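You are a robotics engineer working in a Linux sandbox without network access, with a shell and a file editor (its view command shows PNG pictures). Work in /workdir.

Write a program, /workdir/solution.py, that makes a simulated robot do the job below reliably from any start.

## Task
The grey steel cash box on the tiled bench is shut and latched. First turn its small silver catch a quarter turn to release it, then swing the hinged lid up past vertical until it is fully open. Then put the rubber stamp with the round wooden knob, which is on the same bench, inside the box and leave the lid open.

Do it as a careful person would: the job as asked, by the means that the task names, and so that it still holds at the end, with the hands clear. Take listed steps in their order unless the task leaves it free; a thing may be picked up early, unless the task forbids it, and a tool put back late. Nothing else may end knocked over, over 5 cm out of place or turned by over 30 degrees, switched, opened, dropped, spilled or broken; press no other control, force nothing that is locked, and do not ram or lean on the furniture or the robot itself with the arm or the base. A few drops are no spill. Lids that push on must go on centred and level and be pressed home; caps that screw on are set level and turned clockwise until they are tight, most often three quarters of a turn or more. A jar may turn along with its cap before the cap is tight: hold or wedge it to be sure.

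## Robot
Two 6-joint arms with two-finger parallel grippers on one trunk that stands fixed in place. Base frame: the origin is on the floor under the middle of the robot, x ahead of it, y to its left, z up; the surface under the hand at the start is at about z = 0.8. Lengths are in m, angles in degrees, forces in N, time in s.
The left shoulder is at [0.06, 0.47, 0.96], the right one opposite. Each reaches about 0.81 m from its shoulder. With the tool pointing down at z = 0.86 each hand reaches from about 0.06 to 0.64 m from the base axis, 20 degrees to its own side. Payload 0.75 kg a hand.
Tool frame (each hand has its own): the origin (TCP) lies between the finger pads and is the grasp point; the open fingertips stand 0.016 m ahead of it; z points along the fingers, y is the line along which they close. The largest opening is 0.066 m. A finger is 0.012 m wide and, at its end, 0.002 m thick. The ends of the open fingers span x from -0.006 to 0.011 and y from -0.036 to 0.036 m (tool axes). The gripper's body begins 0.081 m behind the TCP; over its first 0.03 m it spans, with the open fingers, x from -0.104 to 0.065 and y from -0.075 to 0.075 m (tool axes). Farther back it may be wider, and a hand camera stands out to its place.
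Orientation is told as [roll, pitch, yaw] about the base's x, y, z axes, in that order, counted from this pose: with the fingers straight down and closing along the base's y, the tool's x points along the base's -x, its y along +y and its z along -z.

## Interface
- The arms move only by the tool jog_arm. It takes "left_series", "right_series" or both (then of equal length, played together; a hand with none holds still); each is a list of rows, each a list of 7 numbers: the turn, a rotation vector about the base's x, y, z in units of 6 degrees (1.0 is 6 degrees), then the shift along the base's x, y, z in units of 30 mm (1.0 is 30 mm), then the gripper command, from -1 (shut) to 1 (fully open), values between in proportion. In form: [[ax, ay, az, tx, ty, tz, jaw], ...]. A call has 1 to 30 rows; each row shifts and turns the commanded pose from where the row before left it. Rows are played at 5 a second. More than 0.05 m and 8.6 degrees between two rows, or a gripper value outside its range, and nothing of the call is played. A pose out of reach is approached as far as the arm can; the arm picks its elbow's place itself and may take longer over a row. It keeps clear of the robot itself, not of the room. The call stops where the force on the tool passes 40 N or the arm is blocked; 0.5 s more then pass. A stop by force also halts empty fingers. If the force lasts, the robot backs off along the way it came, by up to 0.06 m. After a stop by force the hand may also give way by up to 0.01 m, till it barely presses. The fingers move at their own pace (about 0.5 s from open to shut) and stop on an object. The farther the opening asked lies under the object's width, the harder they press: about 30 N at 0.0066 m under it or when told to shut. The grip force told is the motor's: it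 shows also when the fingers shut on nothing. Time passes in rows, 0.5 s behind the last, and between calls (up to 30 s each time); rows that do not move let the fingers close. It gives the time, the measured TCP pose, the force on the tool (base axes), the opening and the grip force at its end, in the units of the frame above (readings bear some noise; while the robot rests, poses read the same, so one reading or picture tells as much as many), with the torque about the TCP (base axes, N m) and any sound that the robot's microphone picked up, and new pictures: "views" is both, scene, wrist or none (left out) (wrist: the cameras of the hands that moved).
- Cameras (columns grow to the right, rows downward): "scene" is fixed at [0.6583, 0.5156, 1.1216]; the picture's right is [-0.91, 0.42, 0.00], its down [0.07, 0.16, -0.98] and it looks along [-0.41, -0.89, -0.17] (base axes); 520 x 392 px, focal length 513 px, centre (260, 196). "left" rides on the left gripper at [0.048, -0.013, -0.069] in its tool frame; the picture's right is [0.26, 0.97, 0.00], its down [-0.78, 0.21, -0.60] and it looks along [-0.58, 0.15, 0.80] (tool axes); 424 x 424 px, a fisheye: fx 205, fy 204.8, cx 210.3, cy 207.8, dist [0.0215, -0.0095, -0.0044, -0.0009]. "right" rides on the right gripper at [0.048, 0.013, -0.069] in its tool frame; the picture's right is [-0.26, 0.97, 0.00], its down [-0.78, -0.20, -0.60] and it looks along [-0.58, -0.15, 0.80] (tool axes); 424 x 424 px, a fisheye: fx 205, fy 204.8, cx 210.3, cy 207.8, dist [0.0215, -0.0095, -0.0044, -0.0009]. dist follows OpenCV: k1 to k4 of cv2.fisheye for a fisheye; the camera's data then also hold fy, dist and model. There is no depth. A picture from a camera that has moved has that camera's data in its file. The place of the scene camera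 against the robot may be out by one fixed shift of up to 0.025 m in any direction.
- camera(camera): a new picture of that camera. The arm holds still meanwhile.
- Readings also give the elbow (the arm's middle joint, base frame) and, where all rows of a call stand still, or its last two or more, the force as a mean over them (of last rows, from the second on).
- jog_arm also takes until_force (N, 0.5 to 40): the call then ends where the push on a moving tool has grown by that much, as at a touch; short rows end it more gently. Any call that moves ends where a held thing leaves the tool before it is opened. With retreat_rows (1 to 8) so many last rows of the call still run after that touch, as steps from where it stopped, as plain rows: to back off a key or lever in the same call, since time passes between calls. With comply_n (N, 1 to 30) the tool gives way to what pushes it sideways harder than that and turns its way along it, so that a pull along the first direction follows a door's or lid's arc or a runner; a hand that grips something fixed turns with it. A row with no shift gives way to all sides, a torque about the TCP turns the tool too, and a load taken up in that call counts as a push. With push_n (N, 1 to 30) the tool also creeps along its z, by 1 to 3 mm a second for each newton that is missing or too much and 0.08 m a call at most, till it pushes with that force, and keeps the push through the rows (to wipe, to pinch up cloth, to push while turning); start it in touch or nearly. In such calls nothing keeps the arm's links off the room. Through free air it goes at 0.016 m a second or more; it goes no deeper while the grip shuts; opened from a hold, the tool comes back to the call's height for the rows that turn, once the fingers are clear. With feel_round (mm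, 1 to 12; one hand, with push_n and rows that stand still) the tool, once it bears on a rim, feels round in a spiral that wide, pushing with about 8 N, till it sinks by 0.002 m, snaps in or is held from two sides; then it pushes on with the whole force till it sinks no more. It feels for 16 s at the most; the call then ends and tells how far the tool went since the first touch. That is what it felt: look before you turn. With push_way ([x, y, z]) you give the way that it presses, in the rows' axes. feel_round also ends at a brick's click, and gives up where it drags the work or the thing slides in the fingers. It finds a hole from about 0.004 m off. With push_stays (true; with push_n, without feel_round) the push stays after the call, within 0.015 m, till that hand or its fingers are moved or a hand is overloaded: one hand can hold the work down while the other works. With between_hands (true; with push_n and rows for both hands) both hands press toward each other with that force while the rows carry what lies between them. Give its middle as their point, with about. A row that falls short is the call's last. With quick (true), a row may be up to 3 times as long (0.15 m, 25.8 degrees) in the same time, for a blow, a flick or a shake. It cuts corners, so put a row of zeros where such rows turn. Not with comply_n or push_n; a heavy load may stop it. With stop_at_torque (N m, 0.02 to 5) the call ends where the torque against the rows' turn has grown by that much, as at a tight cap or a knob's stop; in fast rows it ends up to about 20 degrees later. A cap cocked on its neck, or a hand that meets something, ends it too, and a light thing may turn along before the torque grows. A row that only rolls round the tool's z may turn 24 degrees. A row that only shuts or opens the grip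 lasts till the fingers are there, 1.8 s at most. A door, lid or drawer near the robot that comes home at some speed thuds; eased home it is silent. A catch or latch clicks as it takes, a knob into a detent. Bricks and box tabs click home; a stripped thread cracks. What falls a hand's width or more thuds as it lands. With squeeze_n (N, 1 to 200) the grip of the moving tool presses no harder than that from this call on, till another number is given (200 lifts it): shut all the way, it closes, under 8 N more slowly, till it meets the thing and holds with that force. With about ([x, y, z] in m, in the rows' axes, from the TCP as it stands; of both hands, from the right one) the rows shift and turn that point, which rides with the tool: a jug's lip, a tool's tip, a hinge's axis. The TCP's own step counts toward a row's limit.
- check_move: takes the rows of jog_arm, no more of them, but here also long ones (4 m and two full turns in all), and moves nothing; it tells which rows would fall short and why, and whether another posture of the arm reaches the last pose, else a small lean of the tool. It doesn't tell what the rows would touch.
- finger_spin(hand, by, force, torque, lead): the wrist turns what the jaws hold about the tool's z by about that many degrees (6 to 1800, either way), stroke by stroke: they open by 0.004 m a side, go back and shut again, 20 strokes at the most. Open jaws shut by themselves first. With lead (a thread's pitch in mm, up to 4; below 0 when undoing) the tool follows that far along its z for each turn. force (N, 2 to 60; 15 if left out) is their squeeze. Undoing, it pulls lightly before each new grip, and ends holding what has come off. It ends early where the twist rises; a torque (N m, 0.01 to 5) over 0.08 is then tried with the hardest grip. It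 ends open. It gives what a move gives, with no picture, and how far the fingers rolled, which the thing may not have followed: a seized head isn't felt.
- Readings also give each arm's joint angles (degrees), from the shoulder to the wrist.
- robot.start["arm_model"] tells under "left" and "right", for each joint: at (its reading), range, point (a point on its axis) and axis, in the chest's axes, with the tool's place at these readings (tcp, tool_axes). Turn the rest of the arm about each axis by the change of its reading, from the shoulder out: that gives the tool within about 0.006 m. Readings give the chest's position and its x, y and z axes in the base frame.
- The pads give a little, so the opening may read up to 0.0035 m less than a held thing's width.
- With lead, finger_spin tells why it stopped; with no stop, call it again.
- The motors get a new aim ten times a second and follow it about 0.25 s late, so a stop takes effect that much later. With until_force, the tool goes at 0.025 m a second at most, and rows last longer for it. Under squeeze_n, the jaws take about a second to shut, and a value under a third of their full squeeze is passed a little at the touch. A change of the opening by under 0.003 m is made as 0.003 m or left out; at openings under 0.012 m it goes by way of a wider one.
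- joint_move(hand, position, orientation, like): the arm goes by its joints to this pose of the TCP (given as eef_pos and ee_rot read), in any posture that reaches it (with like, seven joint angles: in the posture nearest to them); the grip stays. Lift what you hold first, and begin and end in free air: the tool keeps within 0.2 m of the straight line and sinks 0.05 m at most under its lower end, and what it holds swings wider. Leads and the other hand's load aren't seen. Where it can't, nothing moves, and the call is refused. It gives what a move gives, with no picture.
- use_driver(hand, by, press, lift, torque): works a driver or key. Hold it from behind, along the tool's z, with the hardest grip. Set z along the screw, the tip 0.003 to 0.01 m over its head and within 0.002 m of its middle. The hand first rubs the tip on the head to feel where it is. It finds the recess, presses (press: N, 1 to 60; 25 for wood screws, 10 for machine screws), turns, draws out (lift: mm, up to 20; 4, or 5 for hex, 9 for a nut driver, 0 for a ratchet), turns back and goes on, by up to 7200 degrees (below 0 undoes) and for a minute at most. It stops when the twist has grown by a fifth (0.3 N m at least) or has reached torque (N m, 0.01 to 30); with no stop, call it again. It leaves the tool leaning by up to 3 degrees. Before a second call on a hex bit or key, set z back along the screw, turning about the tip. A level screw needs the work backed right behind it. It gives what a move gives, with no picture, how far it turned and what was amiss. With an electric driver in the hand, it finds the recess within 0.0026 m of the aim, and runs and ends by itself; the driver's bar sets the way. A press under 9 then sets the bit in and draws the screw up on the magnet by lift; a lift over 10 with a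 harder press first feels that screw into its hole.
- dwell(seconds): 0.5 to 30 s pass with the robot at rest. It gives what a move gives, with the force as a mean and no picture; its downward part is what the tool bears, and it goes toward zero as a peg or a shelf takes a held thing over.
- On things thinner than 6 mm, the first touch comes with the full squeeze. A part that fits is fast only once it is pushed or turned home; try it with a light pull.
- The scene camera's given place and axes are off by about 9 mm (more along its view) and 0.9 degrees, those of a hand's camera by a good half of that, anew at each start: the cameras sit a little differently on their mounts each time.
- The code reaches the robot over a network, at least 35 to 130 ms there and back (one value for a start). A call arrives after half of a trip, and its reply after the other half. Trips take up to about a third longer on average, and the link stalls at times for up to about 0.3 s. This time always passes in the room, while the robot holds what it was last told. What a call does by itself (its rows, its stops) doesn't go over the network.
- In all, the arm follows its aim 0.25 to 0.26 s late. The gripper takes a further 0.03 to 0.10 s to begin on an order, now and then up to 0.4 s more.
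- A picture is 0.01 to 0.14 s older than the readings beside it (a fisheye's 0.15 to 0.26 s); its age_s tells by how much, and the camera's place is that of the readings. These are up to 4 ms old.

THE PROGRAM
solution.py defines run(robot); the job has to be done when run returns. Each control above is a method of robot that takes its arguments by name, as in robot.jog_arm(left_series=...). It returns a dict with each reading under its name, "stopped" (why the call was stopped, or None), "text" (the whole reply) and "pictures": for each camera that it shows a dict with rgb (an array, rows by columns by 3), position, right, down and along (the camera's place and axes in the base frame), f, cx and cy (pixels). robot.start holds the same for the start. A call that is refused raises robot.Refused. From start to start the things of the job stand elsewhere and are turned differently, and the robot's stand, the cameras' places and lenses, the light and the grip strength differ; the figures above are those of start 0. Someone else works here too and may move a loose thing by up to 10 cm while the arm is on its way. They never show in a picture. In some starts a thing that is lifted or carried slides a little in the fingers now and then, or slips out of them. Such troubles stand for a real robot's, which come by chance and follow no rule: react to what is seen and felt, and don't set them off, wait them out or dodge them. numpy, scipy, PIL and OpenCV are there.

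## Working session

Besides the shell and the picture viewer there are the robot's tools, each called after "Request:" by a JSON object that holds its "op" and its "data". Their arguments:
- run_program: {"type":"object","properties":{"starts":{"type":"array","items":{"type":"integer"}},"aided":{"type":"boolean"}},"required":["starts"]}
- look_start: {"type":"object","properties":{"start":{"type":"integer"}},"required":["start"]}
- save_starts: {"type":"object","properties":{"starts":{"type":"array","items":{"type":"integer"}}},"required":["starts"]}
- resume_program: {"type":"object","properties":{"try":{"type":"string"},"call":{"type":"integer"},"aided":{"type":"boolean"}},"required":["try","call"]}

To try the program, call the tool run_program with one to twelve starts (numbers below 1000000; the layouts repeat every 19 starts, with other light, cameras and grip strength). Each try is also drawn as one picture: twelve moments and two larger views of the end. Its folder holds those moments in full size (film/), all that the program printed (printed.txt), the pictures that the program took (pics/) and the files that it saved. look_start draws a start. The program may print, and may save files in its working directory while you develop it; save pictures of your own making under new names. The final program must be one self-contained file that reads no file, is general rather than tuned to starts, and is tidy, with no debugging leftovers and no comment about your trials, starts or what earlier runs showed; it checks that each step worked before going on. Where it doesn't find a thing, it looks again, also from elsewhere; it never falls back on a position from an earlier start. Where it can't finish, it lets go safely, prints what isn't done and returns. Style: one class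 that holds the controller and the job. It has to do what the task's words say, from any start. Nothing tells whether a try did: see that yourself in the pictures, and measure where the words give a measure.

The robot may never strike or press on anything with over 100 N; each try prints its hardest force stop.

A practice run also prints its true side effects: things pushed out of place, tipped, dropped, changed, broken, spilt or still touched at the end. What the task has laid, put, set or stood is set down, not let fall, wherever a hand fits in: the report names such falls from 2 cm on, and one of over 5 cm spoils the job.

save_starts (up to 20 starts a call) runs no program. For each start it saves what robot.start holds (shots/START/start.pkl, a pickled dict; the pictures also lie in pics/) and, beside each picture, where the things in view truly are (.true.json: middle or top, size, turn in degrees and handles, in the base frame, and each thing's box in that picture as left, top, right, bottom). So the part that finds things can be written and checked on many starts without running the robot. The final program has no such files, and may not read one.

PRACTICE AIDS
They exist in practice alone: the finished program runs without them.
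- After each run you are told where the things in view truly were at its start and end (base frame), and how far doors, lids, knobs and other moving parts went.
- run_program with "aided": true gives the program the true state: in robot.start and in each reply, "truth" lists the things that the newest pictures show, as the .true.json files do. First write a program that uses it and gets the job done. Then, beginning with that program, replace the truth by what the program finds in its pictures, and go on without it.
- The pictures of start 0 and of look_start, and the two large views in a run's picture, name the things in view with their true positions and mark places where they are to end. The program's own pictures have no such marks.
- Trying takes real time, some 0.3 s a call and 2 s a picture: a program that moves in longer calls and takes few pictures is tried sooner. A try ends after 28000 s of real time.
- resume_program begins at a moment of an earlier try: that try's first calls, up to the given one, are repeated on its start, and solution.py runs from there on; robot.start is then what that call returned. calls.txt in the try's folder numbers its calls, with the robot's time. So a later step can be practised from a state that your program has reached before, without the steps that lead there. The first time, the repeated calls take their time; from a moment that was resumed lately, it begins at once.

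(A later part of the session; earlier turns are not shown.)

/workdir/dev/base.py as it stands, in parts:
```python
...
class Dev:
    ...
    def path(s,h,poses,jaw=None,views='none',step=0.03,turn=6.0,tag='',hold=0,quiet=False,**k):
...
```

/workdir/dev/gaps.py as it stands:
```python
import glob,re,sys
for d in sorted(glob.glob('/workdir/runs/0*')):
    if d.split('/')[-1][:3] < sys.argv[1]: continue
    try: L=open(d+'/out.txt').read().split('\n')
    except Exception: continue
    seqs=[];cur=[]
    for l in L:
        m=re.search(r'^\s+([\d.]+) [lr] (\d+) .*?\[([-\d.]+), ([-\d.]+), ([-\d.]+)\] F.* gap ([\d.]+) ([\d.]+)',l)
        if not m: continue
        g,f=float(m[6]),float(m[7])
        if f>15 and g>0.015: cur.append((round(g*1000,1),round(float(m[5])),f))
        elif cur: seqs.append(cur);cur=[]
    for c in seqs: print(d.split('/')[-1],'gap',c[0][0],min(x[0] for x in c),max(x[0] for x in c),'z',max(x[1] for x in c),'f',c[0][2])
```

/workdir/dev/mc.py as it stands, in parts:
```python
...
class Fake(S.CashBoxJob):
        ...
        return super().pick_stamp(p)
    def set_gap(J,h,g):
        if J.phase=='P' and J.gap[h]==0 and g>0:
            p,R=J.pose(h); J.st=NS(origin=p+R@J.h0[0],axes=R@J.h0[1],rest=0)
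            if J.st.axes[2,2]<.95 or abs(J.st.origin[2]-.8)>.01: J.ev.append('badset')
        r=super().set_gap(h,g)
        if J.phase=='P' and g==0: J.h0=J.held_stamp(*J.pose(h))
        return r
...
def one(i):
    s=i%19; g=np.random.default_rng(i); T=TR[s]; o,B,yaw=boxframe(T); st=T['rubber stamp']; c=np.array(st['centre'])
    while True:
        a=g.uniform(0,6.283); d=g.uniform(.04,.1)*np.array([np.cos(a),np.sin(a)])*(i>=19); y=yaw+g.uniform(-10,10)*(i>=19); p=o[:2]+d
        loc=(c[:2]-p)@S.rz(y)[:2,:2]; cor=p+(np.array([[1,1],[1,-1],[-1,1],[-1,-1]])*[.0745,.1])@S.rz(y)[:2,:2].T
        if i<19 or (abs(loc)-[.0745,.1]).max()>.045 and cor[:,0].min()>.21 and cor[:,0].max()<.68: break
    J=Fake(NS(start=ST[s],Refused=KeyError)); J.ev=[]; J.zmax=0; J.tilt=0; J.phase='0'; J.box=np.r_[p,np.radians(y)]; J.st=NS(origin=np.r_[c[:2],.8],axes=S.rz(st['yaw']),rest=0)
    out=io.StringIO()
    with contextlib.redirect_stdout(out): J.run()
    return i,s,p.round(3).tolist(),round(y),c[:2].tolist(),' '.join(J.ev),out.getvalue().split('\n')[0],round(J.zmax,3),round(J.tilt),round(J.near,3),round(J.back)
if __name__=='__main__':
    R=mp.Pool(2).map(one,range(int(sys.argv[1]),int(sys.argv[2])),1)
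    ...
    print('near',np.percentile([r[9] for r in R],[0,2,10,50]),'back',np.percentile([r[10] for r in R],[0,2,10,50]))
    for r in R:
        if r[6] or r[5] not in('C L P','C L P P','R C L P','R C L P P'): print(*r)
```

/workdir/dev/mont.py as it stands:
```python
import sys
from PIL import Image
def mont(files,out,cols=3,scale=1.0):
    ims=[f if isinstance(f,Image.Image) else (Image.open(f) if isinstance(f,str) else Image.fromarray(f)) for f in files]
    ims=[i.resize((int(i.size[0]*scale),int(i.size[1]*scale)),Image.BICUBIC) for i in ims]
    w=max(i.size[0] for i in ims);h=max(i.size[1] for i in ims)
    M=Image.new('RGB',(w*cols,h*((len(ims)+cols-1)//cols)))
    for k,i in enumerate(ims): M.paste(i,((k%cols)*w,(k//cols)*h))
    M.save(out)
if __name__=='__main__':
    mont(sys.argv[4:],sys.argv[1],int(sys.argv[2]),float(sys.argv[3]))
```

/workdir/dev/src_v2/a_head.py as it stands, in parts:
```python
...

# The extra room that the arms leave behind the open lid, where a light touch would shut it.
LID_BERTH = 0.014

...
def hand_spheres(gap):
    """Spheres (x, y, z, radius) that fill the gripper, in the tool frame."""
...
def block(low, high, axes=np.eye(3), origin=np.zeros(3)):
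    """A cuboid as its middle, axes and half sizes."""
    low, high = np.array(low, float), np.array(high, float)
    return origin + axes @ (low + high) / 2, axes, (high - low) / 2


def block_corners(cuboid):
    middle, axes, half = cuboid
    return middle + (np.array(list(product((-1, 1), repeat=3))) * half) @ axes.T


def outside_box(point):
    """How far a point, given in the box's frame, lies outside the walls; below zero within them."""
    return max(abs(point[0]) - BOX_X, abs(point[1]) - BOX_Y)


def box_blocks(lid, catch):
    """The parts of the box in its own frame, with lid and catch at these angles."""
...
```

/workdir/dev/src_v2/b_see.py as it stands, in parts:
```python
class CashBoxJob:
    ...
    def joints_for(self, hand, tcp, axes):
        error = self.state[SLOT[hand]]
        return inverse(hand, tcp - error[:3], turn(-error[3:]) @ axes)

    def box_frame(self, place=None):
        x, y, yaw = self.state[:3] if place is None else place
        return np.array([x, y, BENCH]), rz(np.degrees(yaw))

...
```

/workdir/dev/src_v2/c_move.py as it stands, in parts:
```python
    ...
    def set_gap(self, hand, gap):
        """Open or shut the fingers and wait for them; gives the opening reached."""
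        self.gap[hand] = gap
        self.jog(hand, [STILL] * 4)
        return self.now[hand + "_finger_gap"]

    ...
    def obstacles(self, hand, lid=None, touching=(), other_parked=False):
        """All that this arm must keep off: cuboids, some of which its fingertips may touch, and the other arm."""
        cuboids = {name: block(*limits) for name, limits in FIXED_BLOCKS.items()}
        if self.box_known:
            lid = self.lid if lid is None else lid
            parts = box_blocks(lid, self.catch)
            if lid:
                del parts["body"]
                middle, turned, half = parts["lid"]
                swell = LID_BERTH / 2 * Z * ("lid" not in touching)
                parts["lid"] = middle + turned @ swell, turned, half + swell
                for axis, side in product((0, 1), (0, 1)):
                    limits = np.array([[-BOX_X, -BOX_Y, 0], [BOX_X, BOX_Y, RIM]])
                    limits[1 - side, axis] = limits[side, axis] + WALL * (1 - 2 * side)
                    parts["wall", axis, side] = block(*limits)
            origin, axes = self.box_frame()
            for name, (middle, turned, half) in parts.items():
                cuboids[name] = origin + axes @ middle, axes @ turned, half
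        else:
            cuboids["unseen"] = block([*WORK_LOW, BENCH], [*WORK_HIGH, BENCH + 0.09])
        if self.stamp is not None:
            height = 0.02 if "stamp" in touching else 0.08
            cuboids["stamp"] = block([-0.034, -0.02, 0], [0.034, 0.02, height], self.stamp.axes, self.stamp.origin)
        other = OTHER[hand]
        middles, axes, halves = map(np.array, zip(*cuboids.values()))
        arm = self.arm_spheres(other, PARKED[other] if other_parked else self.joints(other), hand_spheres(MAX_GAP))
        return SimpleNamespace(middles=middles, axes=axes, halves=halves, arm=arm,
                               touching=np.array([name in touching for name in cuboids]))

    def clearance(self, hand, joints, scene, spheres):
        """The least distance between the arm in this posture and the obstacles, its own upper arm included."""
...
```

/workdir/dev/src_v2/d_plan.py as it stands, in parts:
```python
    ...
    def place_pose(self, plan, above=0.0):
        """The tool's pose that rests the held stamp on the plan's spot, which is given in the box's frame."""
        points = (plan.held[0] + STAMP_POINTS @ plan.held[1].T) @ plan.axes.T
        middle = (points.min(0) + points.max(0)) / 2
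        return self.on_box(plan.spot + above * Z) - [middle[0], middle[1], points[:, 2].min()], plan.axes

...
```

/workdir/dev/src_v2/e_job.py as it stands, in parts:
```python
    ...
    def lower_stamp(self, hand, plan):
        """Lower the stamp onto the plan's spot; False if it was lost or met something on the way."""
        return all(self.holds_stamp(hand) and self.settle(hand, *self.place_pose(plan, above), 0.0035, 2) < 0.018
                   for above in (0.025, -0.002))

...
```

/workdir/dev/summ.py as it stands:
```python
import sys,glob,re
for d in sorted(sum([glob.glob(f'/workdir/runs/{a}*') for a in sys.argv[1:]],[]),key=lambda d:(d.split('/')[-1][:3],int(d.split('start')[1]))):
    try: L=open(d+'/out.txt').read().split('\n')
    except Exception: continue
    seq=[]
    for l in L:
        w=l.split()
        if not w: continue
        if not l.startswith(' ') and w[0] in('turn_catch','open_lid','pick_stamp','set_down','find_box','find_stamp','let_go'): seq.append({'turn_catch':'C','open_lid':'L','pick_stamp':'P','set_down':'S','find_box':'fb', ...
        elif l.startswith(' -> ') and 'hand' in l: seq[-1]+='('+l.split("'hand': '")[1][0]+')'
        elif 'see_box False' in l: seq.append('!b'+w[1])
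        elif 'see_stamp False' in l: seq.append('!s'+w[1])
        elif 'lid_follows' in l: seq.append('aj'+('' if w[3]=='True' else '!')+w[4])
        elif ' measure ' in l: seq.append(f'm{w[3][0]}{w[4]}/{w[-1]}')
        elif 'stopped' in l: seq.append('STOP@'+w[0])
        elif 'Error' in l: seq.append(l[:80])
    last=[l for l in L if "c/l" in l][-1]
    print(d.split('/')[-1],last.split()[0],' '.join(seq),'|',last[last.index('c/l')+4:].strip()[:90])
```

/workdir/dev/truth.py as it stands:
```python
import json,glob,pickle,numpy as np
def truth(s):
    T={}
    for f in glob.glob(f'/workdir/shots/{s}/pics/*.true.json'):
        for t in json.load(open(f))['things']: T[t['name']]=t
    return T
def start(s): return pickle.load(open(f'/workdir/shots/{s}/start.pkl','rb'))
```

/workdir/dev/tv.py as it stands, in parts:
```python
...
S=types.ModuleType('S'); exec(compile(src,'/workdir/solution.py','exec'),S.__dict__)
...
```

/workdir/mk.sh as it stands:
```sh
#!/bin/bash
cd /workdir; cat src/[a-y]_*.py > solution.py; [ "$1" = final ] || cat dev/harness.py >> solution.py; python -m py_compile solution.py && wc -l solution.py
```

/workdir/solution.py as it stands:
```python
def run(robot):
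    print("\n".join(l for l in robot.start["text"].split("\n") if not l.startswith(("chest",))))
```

Request:
{"op": "resume_program", "data": {"try": "033_start313", "call": 66}}

```text
start 313: the program ran to its end; ended at 139 s after 0 calls; force stops 0; side effects: none; picture: runs/035_start313/film.png
truly, at the start (base frame, m): cash box catch middle [0.45, -0.001, 0.873], turned to -0.0 degrees (shut 0.0, open 90.0); cash box lid middle [0.526, 0.06, 0.865], turned to -0.0 degrees (shut 0.0, open 100.0); rubber stamp middle [0.384, -0.242, 0.839], turned -81.0 degrees; cash box middle [0.523, 0.06, 0.834], turned 178.0 degrees; ink pad middle [0.46, 0.25, 0.808], turned -90.0 degrees
truly, at the end (base frame, m): cash box catch middle [0.446, 0.013, 0.873], turned to 90.0 degrees (shut 0.0, open 90.0); cash box lid middle [0.624, 0.058, 0.94], turned to 100.0 degrees (shut 0.0, open 100.0); rubber stamp middle [0.384, -0.242, 0.839], turned -81.0 degrees; cash box middle [0.526, 0.064, 0.834], turned 177.0 degrees; ink pad middle [0.46, 0.25, 0.808], turned -90.0 degrees
truly, parts that move: cash box catch turns from 0 (shut) to 90 (open) degrees: -0 at the start, -0 to 90 on the way, 90 at the end; cash box lid turns from 0 (shut) to 100 (open) degrees: -0 at the start, -0 to 100 on the way, 100 at the end; scale needle turns from -60 (shut) to 410 (open) degrees: -0 at the start, -0 to -0 on the way, -0 at the end
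time_s: 138.5
left_eef_pos: [0.4131, 0.1733, 1.115]
left_ee_rot: [-1.2, -29.1, -41.8]
left_contact_force: [12.3, -12.2, 8.0]
left_mean force: [13.0, -11.75, 8.71]
left_ft_torque: [0.27, 0.25, 0.03]
left_finger_gap: 0.0497
left_grip_force: 0.0
left_joint angles: [38.9, 1.3, 0.0, 82.8, 2.9, 67.1, -3.8]
left_elbow: [0.1121, 0.428, 1.2591]
right_eef_pos: [0.3038, -0.3854, 1.0734]
right_ee_rot: [-1.1, -26.1, 19.6]
right_contact_force: [2.0, 0.1, 0.0]
right_mean force: [2.03, 0.25, -0.05]
right_ft_torque: [-0.01, 0.05, 0.05]
right_finger_gap: 0.0515
right_grip_force: 0.2
right_joint angles: [20.3, -36.3, 0.0, 123.3, -1.6, 66.9, 1.2]
right_elbow: [-0.0612, -0.515, 1.2371]
left joints allow a turn about the tool's z of: [170.0, -180.0]
stops so far: 1, the hardest at 40 N
```

Request:
{"op": "resume_program", "data": {"try": "033_start313", "call": 87}}

```text
start 313: the program ran to its end; ended at 183 s after 0 calls; force stops 0; side effects: stamp is still touched; picture: runs/036_start313/film.png
truly, at the start (base frame, m): cash box catch middle [0.45, -0.001, 0.873], turned to -0.0 degrees (shut 0.0, open 90.0); cash box lid middle [0.526, 0.06, 0.865], turned to -0.0 degrees (shut 0.0, open 100.0); rubber stamp middle [0.384, -0.242, 0.839], turned -81.0 degrees; cash box middle [0.523, 0.06, 0.834], turned 178.0 degrees; ink pad middle [0.46, 0.25, 0.808], turned -90.0 degrees
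truly, at the end (base frame, m): cash box catch middle [0.446, 0.013, 0.873], turned to 90.0 degrees (shut 0.0, open 90.0); cash box lid middle [0.624, 0.058, 0.94], turned to 100.0 degrees (shut 0.0, open 100.0); rubber stamp middle [0.521, 0.017, 0.933], turned 34.0 degrees; cash box middle [0.526, 0.064, 0.834], turned 177.0 degrees; ink pad middle [0.46, 0.25, 0.808], turned -90.0 degrees; dial scale middle [0.959, 0.07, 0.883], turned -90.0 degrees; scale bowl middle [0.96, 0.07, 1.012], turned -90.0 degrees
truly, parts that move: cash box catch turns from 0 (shut) to 90 (open) degrees: -0 at the start, -0 to 90 on the way, 90 at the end; cash box lid turns from 0 (shut) to 100 (open) degrees: -0 at the start, -0 to 100 on the way, 100 at the end; zero screw turns from -150 (shut) to 150 (open) degrees: 0 at the start, 0 to 0 on the way, 0 at the end
time_s: 182.6
left_eef_pos: [0.3015, 0.3825, 1.065]
left_ee_rot: [0.5, -26.1, -20.1]
left_contact_force: [3.2, -1.1, 0.1]
left_mean force: [3.63, -0.41, 0.56]
left_ft_torque: [-0.09, 0.01, -0.02]
left_finger_gap: 0.0497
left_grip_force: 0.0
left_joint angles: [20.4, -36.5, 0.0, 125.0, -0.6, 65.4, 0.5]
left_elbow: [-0.0629, 0.515, 1.2371]
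right_eef_pos: [0.5252, 0.0104, 0.9586]
right_ee_rot: [1.8, -38.2, 58.6]
right_contact_force: [25.9, 22.4, 1.5]
right_mean force: [26.35, 22.94, 1.59]
right_ft_torque: [-0.32, 0.21, 0.1]
right_finger_gap: 0.0283
right_grip_force: 33.6
right_joint angles: [42.5, 44.0, 0.0, 49.6, 15.2, 50.7, -22.7]
right_elbow: [0.2448, -0.3, 1.1341]
right joints allow a turn about the tool's z of: [190.0, -150.0]
stops so far: 1, the hardest at 40 N
```

Request:
{"op": "resume_program", "data": {"try": "033_start313", "call": 92}}

```text
start 313: the program ran to its end; ended at 191 s after 0 calls; force stops 0; side effects: cash box catch is still touched; picture: runs/037_start313/film.png
truly, at the start (base frame, m): cash box catch middle [0.45, -0.001, 0.873], turned to -0.0 degrees (shut 0.0, open 90.0); cash box lid middle [0.526, 0.06, 0.865], turned to -0.0 degrees (shut 0.0, open 100.0); rubber stamp middle [0.384, -0.242, 0.839], turned -81.0 degrees; cash box middle [0.523, 0.06, 0.834], turned 178.0 degrees; ink pad middle [0.46, 0.25, 0.808], turned -90.0 degrees
truly, at the end (base frame, m): cash box catch middle [0.446, 0.013, 0.873], turned to 88.3 degrees (shut 0.0, open 90.0); cash box lid middle [0.624, 0.058, 0.94], turned to 100.0 degrees (shut 0.0, open 100.0); rubber stamp middle [0.52, 0.023, 0.841], turned 34.0 degrees; cash box middle [0.526, 0.064, 0.834], turned 176.0 degrees; ink pad middle [0.46, 0.25, 0.808], turned -90.0 degrees; dial scale middle [0.959, 0.07, 0.883], turned -90.0 degrees
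truly, parts that move: cash box catch turns from 0 (shut) to 90 (open) degrees: -0 at the start, -0 to 90 on the way, 88.3 at the end; cash box lid turns from 0 (shut) to 100 (open) degrees: -0 at the start, -0 to 100 on the way, 100 at the end; dial scale cradle slides from -2 (shut) to 16 (open) mm: -0 at the start, -0 to -0 on the way, -0 at the end
time_s: 191.4
left_eef_pos: [0.3014, 0.3825, 1.0651]
left_ee_rot: [0.5, -26.2, -20.1]
left_contact_force: [2.3, -1.0, -0.2]
left_mean force: [2.84, -0.42, 0.24]
left_ft_torque: [-0.08, 0.0, -0.02]
left_finger_gap: 0.0497
left_grip_force: 0.0
left_joint angles: [20.4, -36.6, 0.0, 125.0, -0.6, 65.4, 0.5]
left_elbow: [-0.0629, 0.516, 1.2361]
right_eef_pos: [0.5281, 0.0132, 0.8605]
right_ee_rot: [2.7, -39.6, 56.5]
right_contact_force: [1.2, 0.0, 4.8]
right_mean force: [-8.07, -8.16, 4.4]
right_ft_torque: [-0.31, 0.28, 0.18]
right_finger_gap: 0.0523
right_grip_force: 0.2
right_joint angles: [42.5, 49.3, 0.0, 59.4, 20.4, 34.8, -28.0]
right_elbow: [0.2558, -0.29, 1.1101]
right joints allow a turn about the tool's z of: [200.0, -140.0]
stops so far: 1, the hardest at 40 N
```

```bash
cd /workdir && python - <<'EOF'
import sys; sys.path.insert(0,'dev')
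from tv import *
R=S.Rotation.from_euler('xyz',[2.7,-39.6,56.5],degrees=True).as_matrix()@np.diag([-1,1,-1.]); p=np.array([0.5281,0.0132,0.8605])
B=S.rz(176.5); o=np.array([0.446,0.013,0.8])-B@[0.083,0.064-0.0095,0]
print('box origin',o)
for n,c in S.box_blocks(100,90).items():
    if n in('wing','tongue'):
        P=o+S.block_corners(c)@B.T; loc=(P-p)@R; print(n); print(np.round(loc*1000))
sp=S.hand_spheres(0.052); C=p+sp[:,:3]@R.T
m,a,h=S.box_blocks(100,90)['wing']; b=abs((C-(o+B@m))@(B@a))-h; d=np.linalg.norm(b.clip(0),axis=1)-sp[:,3]; i=np.argsort(d)[:4]; print(np.round(d[i]*1000,1),sp[i])
EOF
ls runs/037_start313/film
```

```text
box origin [0.53217233 0.06233132 0.8       ]
tongue
[[ 20.  82. -23.]
 [ 19.  83. -25.]
 [ 17.  74. -20.]
 [ 15.  74. -22.]
 [ 44.  66. -43.]
 [ 42.  66. -46.]
 [ 40.  57. -41.]
 [ 39.  57. -43.]]
wing
[[ 26.  74. -31.]
 [ 17.  75. -42.]
 [ 24.  71. -30.]
 [ 16.  71. -41.]
 [ 41.  63. -44.]
 [ 32.  64. -55.]
 [ 39.  60. -43.]
 [ 31.  61. -54.]]
[17.1 19.7 25.3 27.4] [[ 0.013775   0.04155   -0.059      0.00905  ]
 [ 0.009221   0.04065   -0.041      0.00995  ]
 [-0.0017815  0.04065   -0.041      0.00995  ]
 [ 0.014      0.06      -0.097      0.019    ]]
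00_182s.png
01_182s.png
02_182s.png
03_191s.png
04_191s.png
05_191s.png
06_191s.png
07_191s.png
08_191s.png
09_191s.png
10_191s.png
11_191s.png
```

View /workdir/runs/037_start313/film.png

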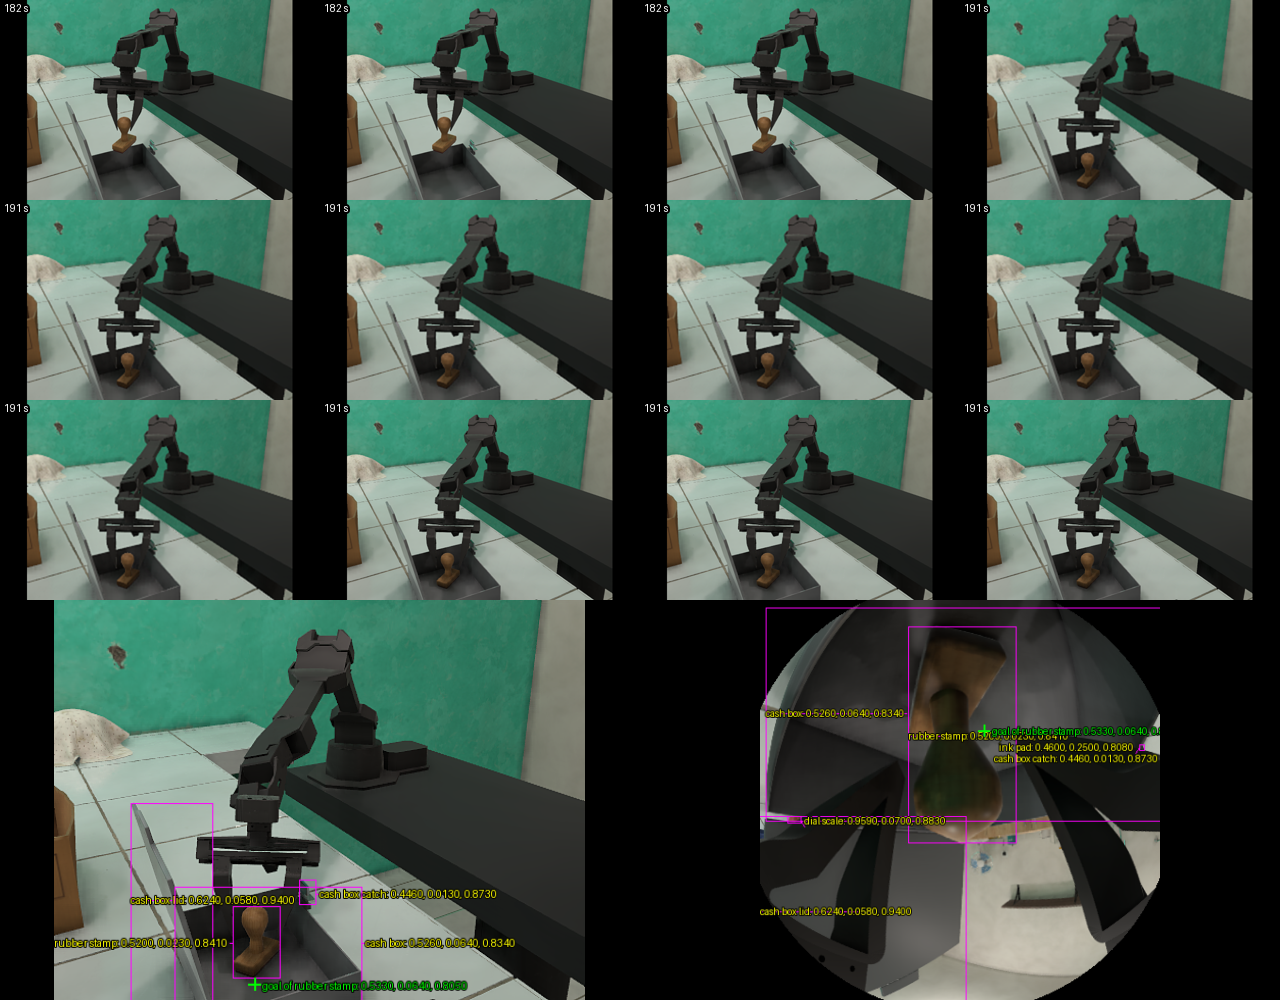

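```bash
cd /workdir && python - <<'EOF'
import sys; sys.path.insert(0,'dev'); from sub import *
sub(A,'''# The extra room that the arms leave behind the open lid, where a light touch would shut it.
LID_BERTH = 0.014''','''# The extra room that the arms leave behind the open lid and round the catch, which a light touch would move.
BERTH = 0.014''')
sub(C,'''                middle, turned, half = parts["lid"]
                swell = LID_BERTH / 2 * Z * ("lid" not in touching)
                parts["lid"] = middle + turned @ swell, turned, half + swell
                for axis, side in product((0, 1), (0, 1)):
                    limits = np.array([[-BOX_X, -BOX_Y, 0], [BOX_X, BOX_Y, RIM]])
                    limits[1 - side, axis] = limits[side, axis] + WALL * (1 - 2 * side)
                    parts["wall", axis, side] = block(*limits)
''','''                for axis, side in product((0, 1), (0, 1)):
                    limits = np.array([[-BOX_X, -BOX_Y, 0], [BOX_X, BOX_Y, RIM]])
                    limits[1 - side, axis] = limits[side, axis] + WALL * (1 - 2 * side)
                    parts["wall", axis, side] = block(*limits)
            if lid and "lid" not in touching:
                middle, turned, half = parts["lid"]
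                parts["lid"] = middle + BERTH / 2 * turned @ Z, turned, half + BERTH / 2 * Z
                middle, turned, half = parts["wing"]
                parts["wing"] = middle, turned, half + 0.7 * BERTH
''')
sub('dev/mc.py',"    def set_gap(J,h,g):\n","""    def lower_stamp(J,h,p):
        if J.lid and S.outside_box(p.spot)<0:
            sc=J.obstacles(h,None,('stamp','bench'),other_parked=True); tcp,R=J.place_pose(p); o,B=J.box_frame(); m,a,hf=S.box_blocks(100,90)['wing']; sp=S.hand_spheres(S.KNOB_GAP); dd=[]
            for b in (0,.02,.04,.06):
                C=tcp-b*R[:,2]+sp[:,:3]@R.T; e=abs((C-(o+B@m))@(B@a))-hf; dd.append((np.linalg.norm(e.clip(0),axis=1)-sp[:,3]).min())
            J.wing=min(dd); J.room=min(J.clearance(h,J.joints_for(h,tcp-b*R[:,2],R),sc,sp) for b in (0,.02,.04,.06)); J.elbow=J.joints_for(h,*J.place_pose(p,S.PLACE_ABOVE))[2]
        return super().lower_stamp(h,p)
    def set_gap(J,h,g):
""")
sub('dev/mc.py',"round(J.near,3),round(J.back)\n","round(J.near,3),round(J.back),round(getattr(J,'wing',0)*1000),round(getattr(J,'room',0)*1000),round(getattr(J,'elbow',0))\n")
sub('dev/mc.py',"    for r in R:\n","    for k,n in ((11,'wing'),(12,'room'),(13,'elbow')): print(n,np.percentile([r[k] for r in R],[0,2,10,25,50]),[r[k] for r in R[:19]])\n    for r in R:\n")
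EOF
./mk.sh; awk 'length>120' src/*.py; cd dev; time python mc.py 0 120; sed -i 's/half + 0.7 \* BERTH/half + 0.0 * BERTH/' ../src/c_move.py; python mc.py 0 120;  sed -i 's/half + 0.0 \* BERTH/half + 0.7 * BERTH/' ../src/c_move.py
```

```text
1543 solution.py
Counter({('C L P', ''): 86, ('C L P P', ''): 28, ('R C L P', ''): 6})
zmax [0.981  1.005  1.0904 1.199 ]
tilt [14.   21.   32.   45.25 68.  ]
near [0.154 0.222 0.28  0.28 ] back [-46. -46. -35. -35.]
wing [17.   19.38 29.9  37.   40.  ] [33, 45, 36, 36, 38, 44, 37, 59, 41, 40, 31, 28, 40, 41, 37, 42, 29, 34, 44]
room [ 6.    7.38 14.   18.   23.  ] [18, 23, 21, 21, 19, 11, 22, 27, 22, 24, 9, 16, 26, 24, 22, 26, 15, 14, 26]
elbow [45. 46. 47. 49. 53.] [52, 62, 54, 61, 54, 47, 63, 68, 55, 57, 46, 49, 57, 64, 62, 66, 55, 48, 61]
Counter({('C L P', ''): 93, ('C L P P', ''): 21, ('R C L P', ''): 6})
zmax [0.978  0.993  1.0751 1.257 ]
tilt [14.   21.   34.1  45.25 68.  ]
near [0.154 0.222 0.28  0.28 ] back [-46. -46. -35. -35.]
wing [10.   11.38 18.9  26.   37.  ] [28, 45, 27, 36, 35, 44, 37, 59, 41, 16, 15, 21, 40, 31, 31, 42, 13, 23, 44]
room [ 9.   10.38 13.9  21.   23.  ] [26, 23, 27, 21, 27, 11, 35, 27, 22, 13, 13, 21, 28, 26, 24, 29, 13, 19, 26]
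elbow [43.   44.38 47.   49.   52.  ] [48, 62, 49, 61, 51, 47, 63, 68, 55, 52, 54, 43, 57, 70, 74, 66, 47, 50, 61]
real	3m49.920s
user	7m30.662s
sys	0m0.117s
```

```bash
cd /workdir && python - <<'EOF'
import sys; sys.path.insert(0,'dev'); from sub import *
sub(A,"BERTH = 0.014\n","LID_BERTH, CATCH_BERTH = 0.014, 0.01\n")
sub(C,"middle + BERTH / 2 * turned @ Z, turned, half + BERTH / 2 * Z","middle + LID_BERTH / 2 * turned @ Z, turned, half + LID_BERTH / 2 * Z")
sub(C,"half + 0.7 * BERTH","half + CATCH_BERTH")
EOF
./mk.sh; awk 'length>120' src/*.py; sed -n '/def obstacles/,/return Simple/p' src/c_move.py; cat dev/moves.py
```

```text
1543 solution.py
    def obstacles(self, hand, lid=None, touching=(), other_parked=False):
        """All that this arm must keep off: cuboids, some of which its fingertips may touch, and the other arm."""
        cuboids = {name: block(*limits) for name, limits in FIXED_BLOCKS.items()}
        if self.box_known:
            lid = self.lid if lid is None else lid
            parts = box_blocks(lid, self.catch)
            if lid:
                del parts["body"]
                for axis, side in product((0, 1), (0, 1)):
                    limits = np.array([[-BOX_X, -BOX_Y, 0], [BOX_X, BOX_Y, RIM]])
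                    limits[1 - side, axis] = limits[side, axis] + WALL * (1 - 2 * side)
                    parts["wall", axis, side] = block(*limits)
            if lid and "lid" not in touching:
                middle, turned, half = parts["lid"]
                parts["lid"] = middle + LID_BERTH / 2 * turned @ Z, turned, half + LID_BERTH / 2 * Z
                middle, turned, half = parts["wing"]
                parts["wing"] = middle, turned, half + CATCH_BERTH
            origin, axes = self.box_frame()
            for name, (middle, turned, half) in parts.items():
                cuboids[name] = origin + axes @ middle, axes @ turned, half
        else:
            cuboids["unseen"] = block([*WORK_LOW, BENCH], [*WORK_HIGH, BENCH + 0.09])
        if self.stamp is not None:
            height = 0.02 if "stamp" in touching else 0.08
            cuboids["stamp"] = block([-0.034, -0.02, 0], [0.034, 0.02, height], self.stamp.axes, self.stamp.origin)
        other = OTHER[hand]
        middles, axes, halves = map(np.array, zip(*cuboids.values()))
        arm = self.arm_spheres(other, PARKED[other] if other_parked else self.joints(other), hand_spheres(MAX_GAP))
        return SimpleNamespace(middles=middles, axes=axes, halves=halves, arm=arm,
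import glob,re,sys,numpy as np
for d in sorted(glob.glob('/workdir/runs/0*')):
    if d.split('/')[-1][:3] < sys.argv[1]: continue
    try: L=open(d+'/out.txt').read().split('\n')
    except Exception: continue
    ph='';pb=ps=None;ev=[];held=False
    for l in L:
        if l and not l.startswith(' '): ph=l.split()[0]
        m=re.search(r'^\s+([\d.]+) [lr] .* gap ([\d.]+) ([\d.]+) c/l \[[^]]*\] \[([^]]*)\] .* st \[([^]]*)\]',l)
        if not m: continue
        b=np.array(eval(m[4]));s=np.array(eval(m[5]))
        if pb is not None and np.linalg.norm(b-pb)>0.025: ev.append(f'box{np.linalg.norm(b-pb)*100:.0f}@{ph}')
        if ps is not None and np.linalg.norm(s-ps)>0.025 and ph not in('carry_stamp','set_down','DROP') and float(m[3])<15: ev.append(f'stamp{np.linalg.norm(s-ps)*100:.0f}@{ph}')
        pb,ps=b,s
    if ev: print(d.split('/')[-1],*ev)
```

Request:
{"op": "run_program", "data": {"starts": [313,9,10,29,16,11,17,5], "aided": true}}

```text
start 313: the program ran to its end; ended at 288 s after 135 calls; force stops 2, the hardest at 40 N; side effects: none; picture: runs/038_start313/film.png
truly, at the start (base frame, m): cash box catch middle [0.45, -0.001, 0.873], turned to -0.0 degrees (shut 0.0, open 90.0); cash box lid middle [0.526, 0.06, 0.865], turned to -0.0 degrees (shut 0.0, open 100.0); rubber stamp middle [0.384, -0.242, 0.839], turned -81.0 degrees; cash box middle [0.523, 0.06, 0.834], turned 178.0 degrees; ink pad middle [0.46, 0.25, 0.808], turned -90.0 degrees
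truly, at the end (base frame, m): cash box catch middle [0.447, 0.013, 0.873], turned to 90.0 degrees (shut 0.0, open 90.0); cash box lid middle [0.625, 0.06, 0.94], turned to 100.0 degrees (shut 0.0, open 100.0); rubber stamp middle [0.507, 0.09, 0.841], turned 112.0 degrees; cash box middle [0.528, 0.065, 0.834], turned 177.0 degrees; ink pad middle [0.46, 0.25, 0.808], turned -90.0 degrees
truly, parts that move: cash box catch turns from 0 (shut) to 90 (open) degrees: -0 at the start, -0 to 90 on the way, 90 at the end; cash box lid turns from 0 (shut) to 100 (open) degrees: -0 at the start, -0 to 100 on the way, 100 at the end; scale needle turns from -60 (shut) to 410 (open) degrees: -0 at the start, -0 to -0 on the way, -0 at the end; dial scale cradle slides from -2 (shut) to 16 (open) mm: -0 at the start, -0 to -0 on the way, -0 at the end; zero screw turns from -150 (shut) to 150 (open) degrees: 0 at the start, 0 to 0 on the way, 0 at the end

start 9: the program ran to its end; ended at 278 s after 125 calls; force stops 1, the hardest at 40 N; side effects: none; picture: runs/038_start9/film.png
truly, at the start (base frame, m): cash box catch middle [0.45, -0.001, 0.873], turned to -0.0 degrees (shut 0.0, open 90.0); cash box lid middle [0.526, 0.06, 0.865], turned to -0.0 degrees (shut 0.0, open 100.0); rubber stamp middle [0.384, -0.242, 0.839], turned -81.0 degrees; cash box middle [0.523, 0.06, 0.834], turned 177.0 degrees; ink pad middle [0.46, 0.25, 0.808], turned -90.0 degrees
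truly, at the end (base frame, m): cash box catch middle [0.445, 0.011, 0.873], turned to 90.0 degrees (shut 0.0, open 90.0); cash box lid middle [0.622, 0.062, 0.94], turned to 100.0 degrees (shut 0.0, open 100.0); rubber stamp middle [0.509, 0.088, 0.841], turned 144.0 degrees; cash box middle [0.524, 0.065, 0.834], turned 178.0 degrees; ink pad middle [0.46, 0.25, 0.808], turned -90.0 degrees
truly, parts that move: cash box catch turns from 0 (shut) to 90 (open) degrees: -0 at the start, -0 to 90 on the way, 90 at the end; cash box lid turns from 0 (shut) to 100 (open) degrees: -0 at the start, -0 to 100 on the way, 100 at the end; scale needle turns from -60 (shut) to 410 (open) degrees: -0 at the start, -0 to -0 on the way, -0 at the end; dial scale cradle slides from -2 (shut) to 16 (open) mm: -0 at the start, -0 to -0 on the way, -0 at the end; zero screw turns from -150 (shut) to 150 (open) degrees: 0 at the start, 0 to 0 on the way, 0 at the end

start 10: the program ran to its end; ended at 234 s after 100 calls; force stops 0; side effects: none; picture: runs/038_start10/film.png
truly, at the start (base frame, m): cash box catch middle [0.383, 0.099, 0.873], turned to -0.0 degrees (shut 0.0, open 90.0); cash box lid middle [0.459, 0.037, 0.865], turned to -0.0 degrees (shut 0.0, open 100.0); rubber stamp middle [0.344, -0.166, 0.839], turned 144.0 degrees; cash box middle [0.458, 0.04, 0.834], turned 100.0 degrees; ink pad middle [0.41, 0.35, 0.808], turned -90.0 degrees
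truly, at the end (base frame, m): cash box catch middle [0.389, 0.104, 0.873], turned to 90.0 degrees (shut 0.0, open 90.0); cash box lid middle [0.485, -0.053, 0.94], turned to 100.0 degrees (shut 0.0, open 100.0); rubber stamp middle [0.406, 0.025, 0.841], turned 26.0 degrees; cash box middle [0.462, 0.042, 0.834], turned 103.0 degrees; ink pad middle [0.41, 0.35, 0.808], turned -90.0 degrees
truly, parts that move: cash box catch turns from 0 (shut) to 90 (open) degrees: -0 at the start, -0 to 90 on the way, 90 at the end; cash box lid turns from 0 (shut) to 100 (open) degrees: -0 at the start, -0 to 100 on the way, 100 at the end; scale needle turns from -60 (shut) to 410 (open) degrees: -0 at the start, -0 to -0 on the way, -0 at the end

start 29: the program ran to its end; ended at 217 s after 99 calls; force stops 0; side effects: none; picture: runs/038_start29/film.png
truly, at the start (base frame, m): cash box catch middle [0.383, 0.099, 0.873], turned to -0.0 degrees (shut 0.0, open 90.0); cash box lid middle [0.459, 0.037, 0.865], turned to -0.0 degrees (shut 0.0, open 100.0); rubber stamp middle [0.344, -0.166, 0.839], turned 144.0 degrees; cash box middle [0.458, 0.04, 0.834], turned 100.0 degrees; ink pad middle [0.41, 0.35, 0.808], turned -90.0 degrees
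truly, at the end (base frame, m): cash box catch middle [0.391, 0.102, 0.873], turned to 90.0 degrees (shut 0.0, open 90.0); cash box lid middle [0.484, -0.057, 0.94], turned to 100.0 degrees (shut 0.0, open 100.0); rubber stamp middle [0.407, 0.023, 0.841], turned 73.0 degrees; cash box middle [0.463, 0.038, 0.834], turned 103.0 degrees; ink pad middle [0.41, 0.35, 0.808], turned -90.0 degrees
truly, parts that move: cash box catch turns from 0 (shut) to 90 (open) degrees: -0 at the start, -0 to 90 on the way, 90 at the end; cash box lid turns from 0 (shut) to 100 (open) degrees: -0 at the start, -0 to 100 on the way, 100 at the end; scale needle turns from -60 (shut) to 410 (open) degrees: -0 at the start, -0 to -0 on the way, -0 at the end

start 16: the program ran to its end; ended at 195 s after 89 calls; force stops 0; side effects: none; picture: runs/038_start16/film.png
truly, at the start (base frame, m): cash box catch middle [0.405, 0.002, 0.873], turned to -0.0 degrees (shut 0.0, open 90.0); cash box lid middle [0.42, 0.098, 0.865], turned to -0.0 degrees (shut 0.0, open 100.0); rubber stamp middle [0.48, -0.122, 0.839], turned 50.0 degrees; cash box middle [0.417, 0.096, 0.834], turned -140.0 degrees; ink pad middle [0.46, 0.3, 0.808], turned -90.0 degrees
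truly, at the end (base frame, m): cash box catch middle [0.399, 0.003, 0.873], turned to 90.0 degrees (shut 0.0, open 90.0); cash box lid middle [0.481, 0.168, 0.94], turned to 100.0 degrees (shut 0.0, open 100.0); rubber stamp middle [0.381, 0.1, 0.841], turned -25.0 degrees; cash box middle [0.413, 0.098, 0.834], turned -134.0 degrees; ink pad middle [0.46, 0.3, 0.808], turned -90.0 degrees
truly, parts that move: cash box catch turns from 0 (shut) to 90 (open) degrees: -0 at the start, -0 to 90 on the way, 90 at the end; cash box lid turns from 0 (shut) to 100 (open) degrees: -0 at the start, -0 to 100 on the way, 100 at the end

start 11: the program ran to its end; ended at 247 s after 113 calls; force stops 0; side effects: none; picture: runs/038_start11/film.png
truly, at the start (base frame, m): cash box catch middle [0.483, -0.052, 0.873], turned to -0.0 degrees (shut 0.0, open 90.0); cash box lid middle [0.499, 0.044, 0.865], turned to -0.0 degrees (shut 0.0, open 100.0); rubber stamp middle [0.475, -0.382, 0.839], turned -152.0 degrees; cash box middle [0.496, 0.042, 0.834], turned -141.0 degrees; ink pad middle [0.46, 0.25, 0.808], turned -90.0 degrees
truly, at the end (base frame, m): cash box catch middle [0.476, -0.049, 0.873], turned to 89.8 degrees (shut 0.0, open 90.0); cash box lid middle [0.563, 0.113, 0.94], turned to 100.0 degrees (shut 0.0, open 100.0); rubber stamp middle [0.47, 0.05, 0.841], turned 149.0 degrees; cash box middle [0.493, 0.045, 0.834], turned -136.0 degrees; ink pad middle [0.46, 0.25, 0.808], turned -90.0 degrees
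truly, parts that move: cash box catch turns from 0 (shut) to 90 (open) degrees: -0 at the start, -0 to 90 on the way, 89.8 at the end; cash box lid turns from 0 (shut) to 100 (open) degrees: -0 at the start, -0 to 100 on the way, 100 at the end; dial scale cradle slides from -2 (shut) to 16 (open) mm: -0 at the start, -0 to -0 on the way, -0 at the end; zero screw turns from -150 (shut) to 150 (open) degrees: 0 at the start, 0 to 0 on the way, 0 at the end; scale needle turns from -60 (shut) to 410 (open) degrees: -0 at the start, -0 to -0 on the way, -0 at the end

start 17: the program ran to its end; ended at 258 s after 118 calls; force stops 0; side effects: none; picture: runs/038_start17/film.png
truly, at the start (base frame, m): cash box catch middle [0.449, 0.039, 0.873], turned to -0.0 degrees (shut 0.0, open 90.0); cash box lid middle [0.543, 0.066, 0.865], turned to -0.0 degrees (shut 0.0, open 100.0); rubber stamp middle [0.494, -0.233, 0.839], turned -26.0 degrees; cash box middle [0.539, 0.068, 0.834], turned 155.0 degrees; ink pad middle [0.46, 0.35, 0.808], turned -90.0 degrees
truly, at the end (base frame, m): cash box catch middle [0.453, 0.047, 0.873], turned to 90.0 degrees (shut 0.0, open 90.0); cash box lid middle [0.637, 0.036, 0.94], turned to 100.0 degrees (shut 0.0, open 100.0); rubber stamp middle [0.538, 0.099, 0.841], turned -131.0 degrees; cash box middle [0.546, 0.071, 0.834], turned 159.0 degrees; ink pad middle [0.46, 0.35, 0.808], turned -90.0 degrees
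truly, parts that move: cash box catch turns from 0 (shut) to 90 (open) degrees: -0 at the start, -0 to 90 on the way, 90 at the end; cash box lid turns from 0 (shut) to 100 (open) degrees: -0 at the start, -0 to 100 on the way, 100 at the end; scale needle turns from -60 (shut) to 410 (open) degrees: -0 at the start, -0 to -0 on the way, -0 at the end; zero screw turns from -150 (shut) to 150 (open) degrees: 0 at the start, 0 to 0 on the way, 0 at the end; dial scale cradle slides from -2 (shut) to 16 (open) mm: -0 at the start, -0 to -0 on the way, -0 at the end

start 5: the program ran to its end; ended at 195 s after 97 calls; force stops 0; side effects: none; picture: runs/038_start5/film.png
truly, at the start (base frame, m): cash box catch middle [0.528, 0.037, 0.873], turned to -0.0 degrees (shut 0.0, open 90.0); cash box lid middle [0.47, 0.115, 0.865], turned to -0.0 degrees (shut 0.0, open 100.0); rubber stamp middle [0.414, -0.281, 0.839], turned -58.0 degrees; cash box middle [0.47, 0.112, 0.834], turned -94.0 degrees; ink pad middle [0.41, 0.3, 0.808], turned -90.0 degrees
truly, at the end (base frame, m): cash box catch middle [0.426, 0.033, 0.873], turned to 89.7 degrees (shut 0.0, open 90.0); cash box lid middle [0.376, 0.21, 0.94], turned to 100.0 degrees (shut 0.0, open 100.0); rubber stamp middle [0.348, 0.092, 0.841], turned 77.0 degrees; cash box middle [0.372, 0.112, 0.834], turned -92.0 degrees; ink pad middle [0.41, 0.3, 0.808], turned -90.0 degrees
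truly, parts that move: cash box catch turns from 0 (shut) to 90 (open) degrees: -0 at the start, -0 to 90 on the way, 89.7 at the end; cash box lid turns from 0 (shut) to 100 (open) degrees: -0 at the start, -0 to 100 on the way, 100 at the end; zero screw turns from -150 (shut) to 150 (open) degrees: 0 at the start, 0 to 0 on the way, 0 at the end; dial scale cradle slides from -2 (shut) to 16 (open) mm: -0 at the start, -0 to -0 on the way, -0 at the end; scale needle turns from -60 (shut) to 410 (open) degrees: -0 at the start, -0 to -0 on the way, -0 at the end
```

```bash
cd /workdir && python dev/summ.py 038; grep -c "leant\|hardest press" runs/038*/out.txt | tr '\n' ' '; echo; grep -h -B2 -A2 "stopped" runs/038*/out.txt | cut -c1-200; python dev/gaps.py 038; python dev/moves.py 038
```

```text
038_start5 194.8 fs fb C(l) !b5 fb C(l) mc90/89.7 L(r) aj0.77 ml102/100.0 !s19 fs(r) P S ml100/100.0 LETGO | [89.7, 100.0] [0.372, 0.112, 0.834] -92.0 0 st [0.348, 0.092, 0.841] 0
038_start9 278.2 fs fb C(r) STOP@57.6 mc90/90.0 L(l) aj0.75 ml100/100.0(r) P S ml100/100.0 !s23 fs(l) P S ml100/100.0 LETGO | [90.0, 100.0] [0.524, 0.065, 0.834] 178.0 0 st [0.509, 0.088, 0.841] 0
038_start10 234.3 fs fb C(l) mc90/90.0 L(l) aj0.73 ml100/100.0(r) P S ml100/100.0 LETGO | [90.0, 100.0] [0.462, 0.042, 0.834] 103.0 0 st [0.406, 0.025, 0.841] 0
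038_start11 246.9 fs fb C(r) mc93/89.8 L(l) aj0.8 ml100/100.0 !s17 fs(r) P S ml98/100.0 LETGO | [89.8, 100.0] [0.493, 0.045, 0.834] -136.0 0 st [0.47, 0.05, 0.841] 0
038_start16 194.8 fs fb C(r) mc90/90.0 L(l) aj0.86 ml100/100.0(r) P S ml102/100.0 LETGO | [90.0, 100.0] [0.413, 0.098, 0.834] -134.0 0 st [0.381, 0.1, 0.841] 0
038_start17 257.7 fs fb C(l) mc90/90.0 L(l) aj0.8 ml102/100.0(r) P S ml102/100.0 !s23 fs(l) P S ml100/100.0 LETGO | [90.0, 100.0] [0.546, 0.071, 0.834] 159.0 0 st [0.538, 0.099, 0.841] 0
038_start29 217.1 fs fb C(l) mc90/90.0 L(l) aj0.76 ml100/100.0(r) P S ml100/100.0 LETGO | [90.0, 100.0] [0.463, 0.038, 0.834] 103.0 0 st [0.407, 0.023, 0.841] 0
038_start313 288.4 fs fb C(r) STOP@57.1 STOP@73.4 mc90/90.0 L(l) aj0.64 ml102/100.0(r) P S ml102/100.0 !s24 fs(l) P S ml100/100.0 LETGO | [90.0, 100.0] [0.528, 0.065, 0.834] 177.0 0 st [0.507, 0.09, 0.841] 0
runs/038_start10/out.txt:0 runs/038_start11/out.txt:0 runs/038_start16/out.txt:0 runs/038_start17/out.txt:0 runs/038_start29/out.txt:0 runs/038_start313/out.txt:0 runs/038_start5/out.txt:0 runs/038_start9/out.txt:0 
    51.9 r 4  [447.2, -7.0, 890.4] F [-18.6, -21.0, 0.6] 0.04 gap 0.0047 32.9 c/l [-0.0, -0.0] [0.523, 0.06, 0.834] 177.0 0 st [0.384, -0.242, 0.839] 0  
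    54.5 r 10 15 [450.3, -4.4, 888.8] F [9.9, 13.3, 19.9] 0.1 gap 0.0047 32.9 c/l [-0.0, -0.0] [0.525, 0.063, 0.834] 177.0 0 st [0.384, -0.242, 0.839] 0  
    57.1 r 24 15 [449.1, 0.2, 888.4] F [17.6, 22.1, 8.1] 0.07 gap 0.0036 33.3 c/l [34.2, -0.0] [0.525, 0.063, 0.834] 177.0 0 st [0.384, -0.242, 0.839] 0 stopped in row 10 (right hand): the force on th
    59.8 r 10 11 [450.2, 1.2, 888.3] F [13.6, 15.0, 17.0] 0.01 gap 0.0036 33.1 c/l [34.3, -0.0] [0.526, 0.064, 0.834] 177.0 0 st [0.384, -0.242, 0.839] 0  
    63.6 r 16 11 [446.0, 8.2, 887.9] F [-21.9, -24.9, 16.0] -0.55 gap 0.0062 33.3 c/l [90.0, -0.0] [0.528, 0.066, 0.834] 177.0 0 st [0.384, -0.242, 0.839] 0  
--
    72.1 r 4  [441.1, 6.8, 941.1] F [19.2, 22.9, 2.5] 0.0 gap 0.0161 0.1 c/l [90.0, -0.0] [0.527, 0.065, 0.834] 177.0 0 st [0.384, -0.242, 0.839] 0  
   settle [1.3, 4.1, 3.6] [0.6, -0.7, 0.2]
    73.4 r 4  [441.1, 6.3, 943.2] F [-17.9, -22.5, -7.1] 0.04 gap 0.0523 0.0 c/l [90.0, -0.0] [0.527, 0.065, 0.834] 177.0 0 st [0.384, -0.242, 0.839] 0 stopped in row 2 (right hand): the force on the 
    74.2 r 1  [441.1, 6.4, 943.3] F [-8.2, -11.5, -3.6] -0.01 gap 0.0523 0.1 c/l [90.0, -0.0] [0.527, 0.065, 0.834] 177.0 0 st [0.384, -0.242, 0.839] 0  
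  # 9 see_box True lid 0 [0.87, 0.87, 126] [530.8, 60.8] 177 err [-2.3, -4.5] 0.5 arm [-3.0, -0.8, 1.0] [-3.2, -4.4, 3.5] 0.0
--
    52.5 r 4  [446.0, -6.9, 890.2] F [7.3, 9.7, 10.0] 0.02 gap 0.0046 32.8 c/l [0.0, -0.0] [0.523, 0.06, 0.834] 177.0 0 st [0.384, -0.242, 0.839] 0  
    55.1 r 10 15 [447.1, -6.6, 889.7] F [6.9, 9.7, 20.6] 0.01 gap 0.0046 32.9 c/l [0.1, -0.0] [0.523, 0.061, 0.834] 177.0 0 st [0.384, -0.242, 0.839] 0  
    57.6 r 24 15 [446.8, -2.6, 888.5] F [17.6, 20.4, 8.4] 0.04 gap 0.0036 33.0 c/l [32.4, -0.0] [0.524, 0.061, 0.834] 177.0 0 st [0.384, -0.242, 0.839] 0 stopped in row 10 (right hand): the force on t
    60.2 r 10 11 [447.5, -1.3, 888.3] F [7.2, 8.9, 14.7] 0.04 gap 0.0037 32.7 c/l [32.5, -0.0] [0.525, 0.063, 0.834] 177.0 0 st [0.384, -0.242, 0.839] 0  
    64.0 r 16 11 [444.6, 4.2, 887.1] F [2.3, 4.5, 24.6] -0.51 gap 0.0058 32.3 c/l [90.0, -0.0] [0.526, 0.064, 0.834] 177.0 0 st [0.384, -0.242, 0.839] 0  
038_start10 gap 27.2 27.2 27.2 z 972 f 33.4
038_start11 gap 27.8 27.6 27.8 z 979 f 32.9
038_start16 gap 27.5 27.5 27.5 z 957 f 32.9
038_start17 gap 27.9 27.7 27.9 z 911 f 33.2
038_start17 gap 27.1 27.1 27.1 z 955 f 32.7
038_start29 gap 27.7 27.7 27.7 z 967 f 33.1
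038_start313 gap 28.3 28.1 28.3 z 915 f 32.9
038_start313 gap 27.6 27.3 27.6 z 960 f 33.1
038_start5 gap 27.8 27.8 28.3 z 968 f 32.8
038_start9 gap 28.5 28.3 28.5 z 916 f 32.7
038_start9 gap 27.6 27.6 27.6 z 961 f 33.5
038_start5 box6@plan_catch box4@plan_catch
```

```bash
cd /workdir && python - <<'EOF'
import sys; sys.path.insert(0,'dev'); from sub import *
sub(C,'''        """Open or shut the fingers and wait for them; gives the opening reached."""
        self.gap[hand] = gap
        self.jog(hand, [STILL] * 4)
''','''        """Open or shut the fingers and wait for them, again if a force stop halts them; gives the opening reached."""
        self.gap[hand] = gap
        if not self.jog(hand, [STILL] * 4):
            self.jog(hand, [STILL] * 4)
''')
EOF
./mk.sh final && cp solution.py dev/final_v3.py && rm -rf dev/src_v3 && cp -r src dev/src_v3; awk 'length>120' solution.py; md5sum solution.py
```

```text
1474 solution.py
5aadde657a97284c794073b8d61d93b6  solution.py
```

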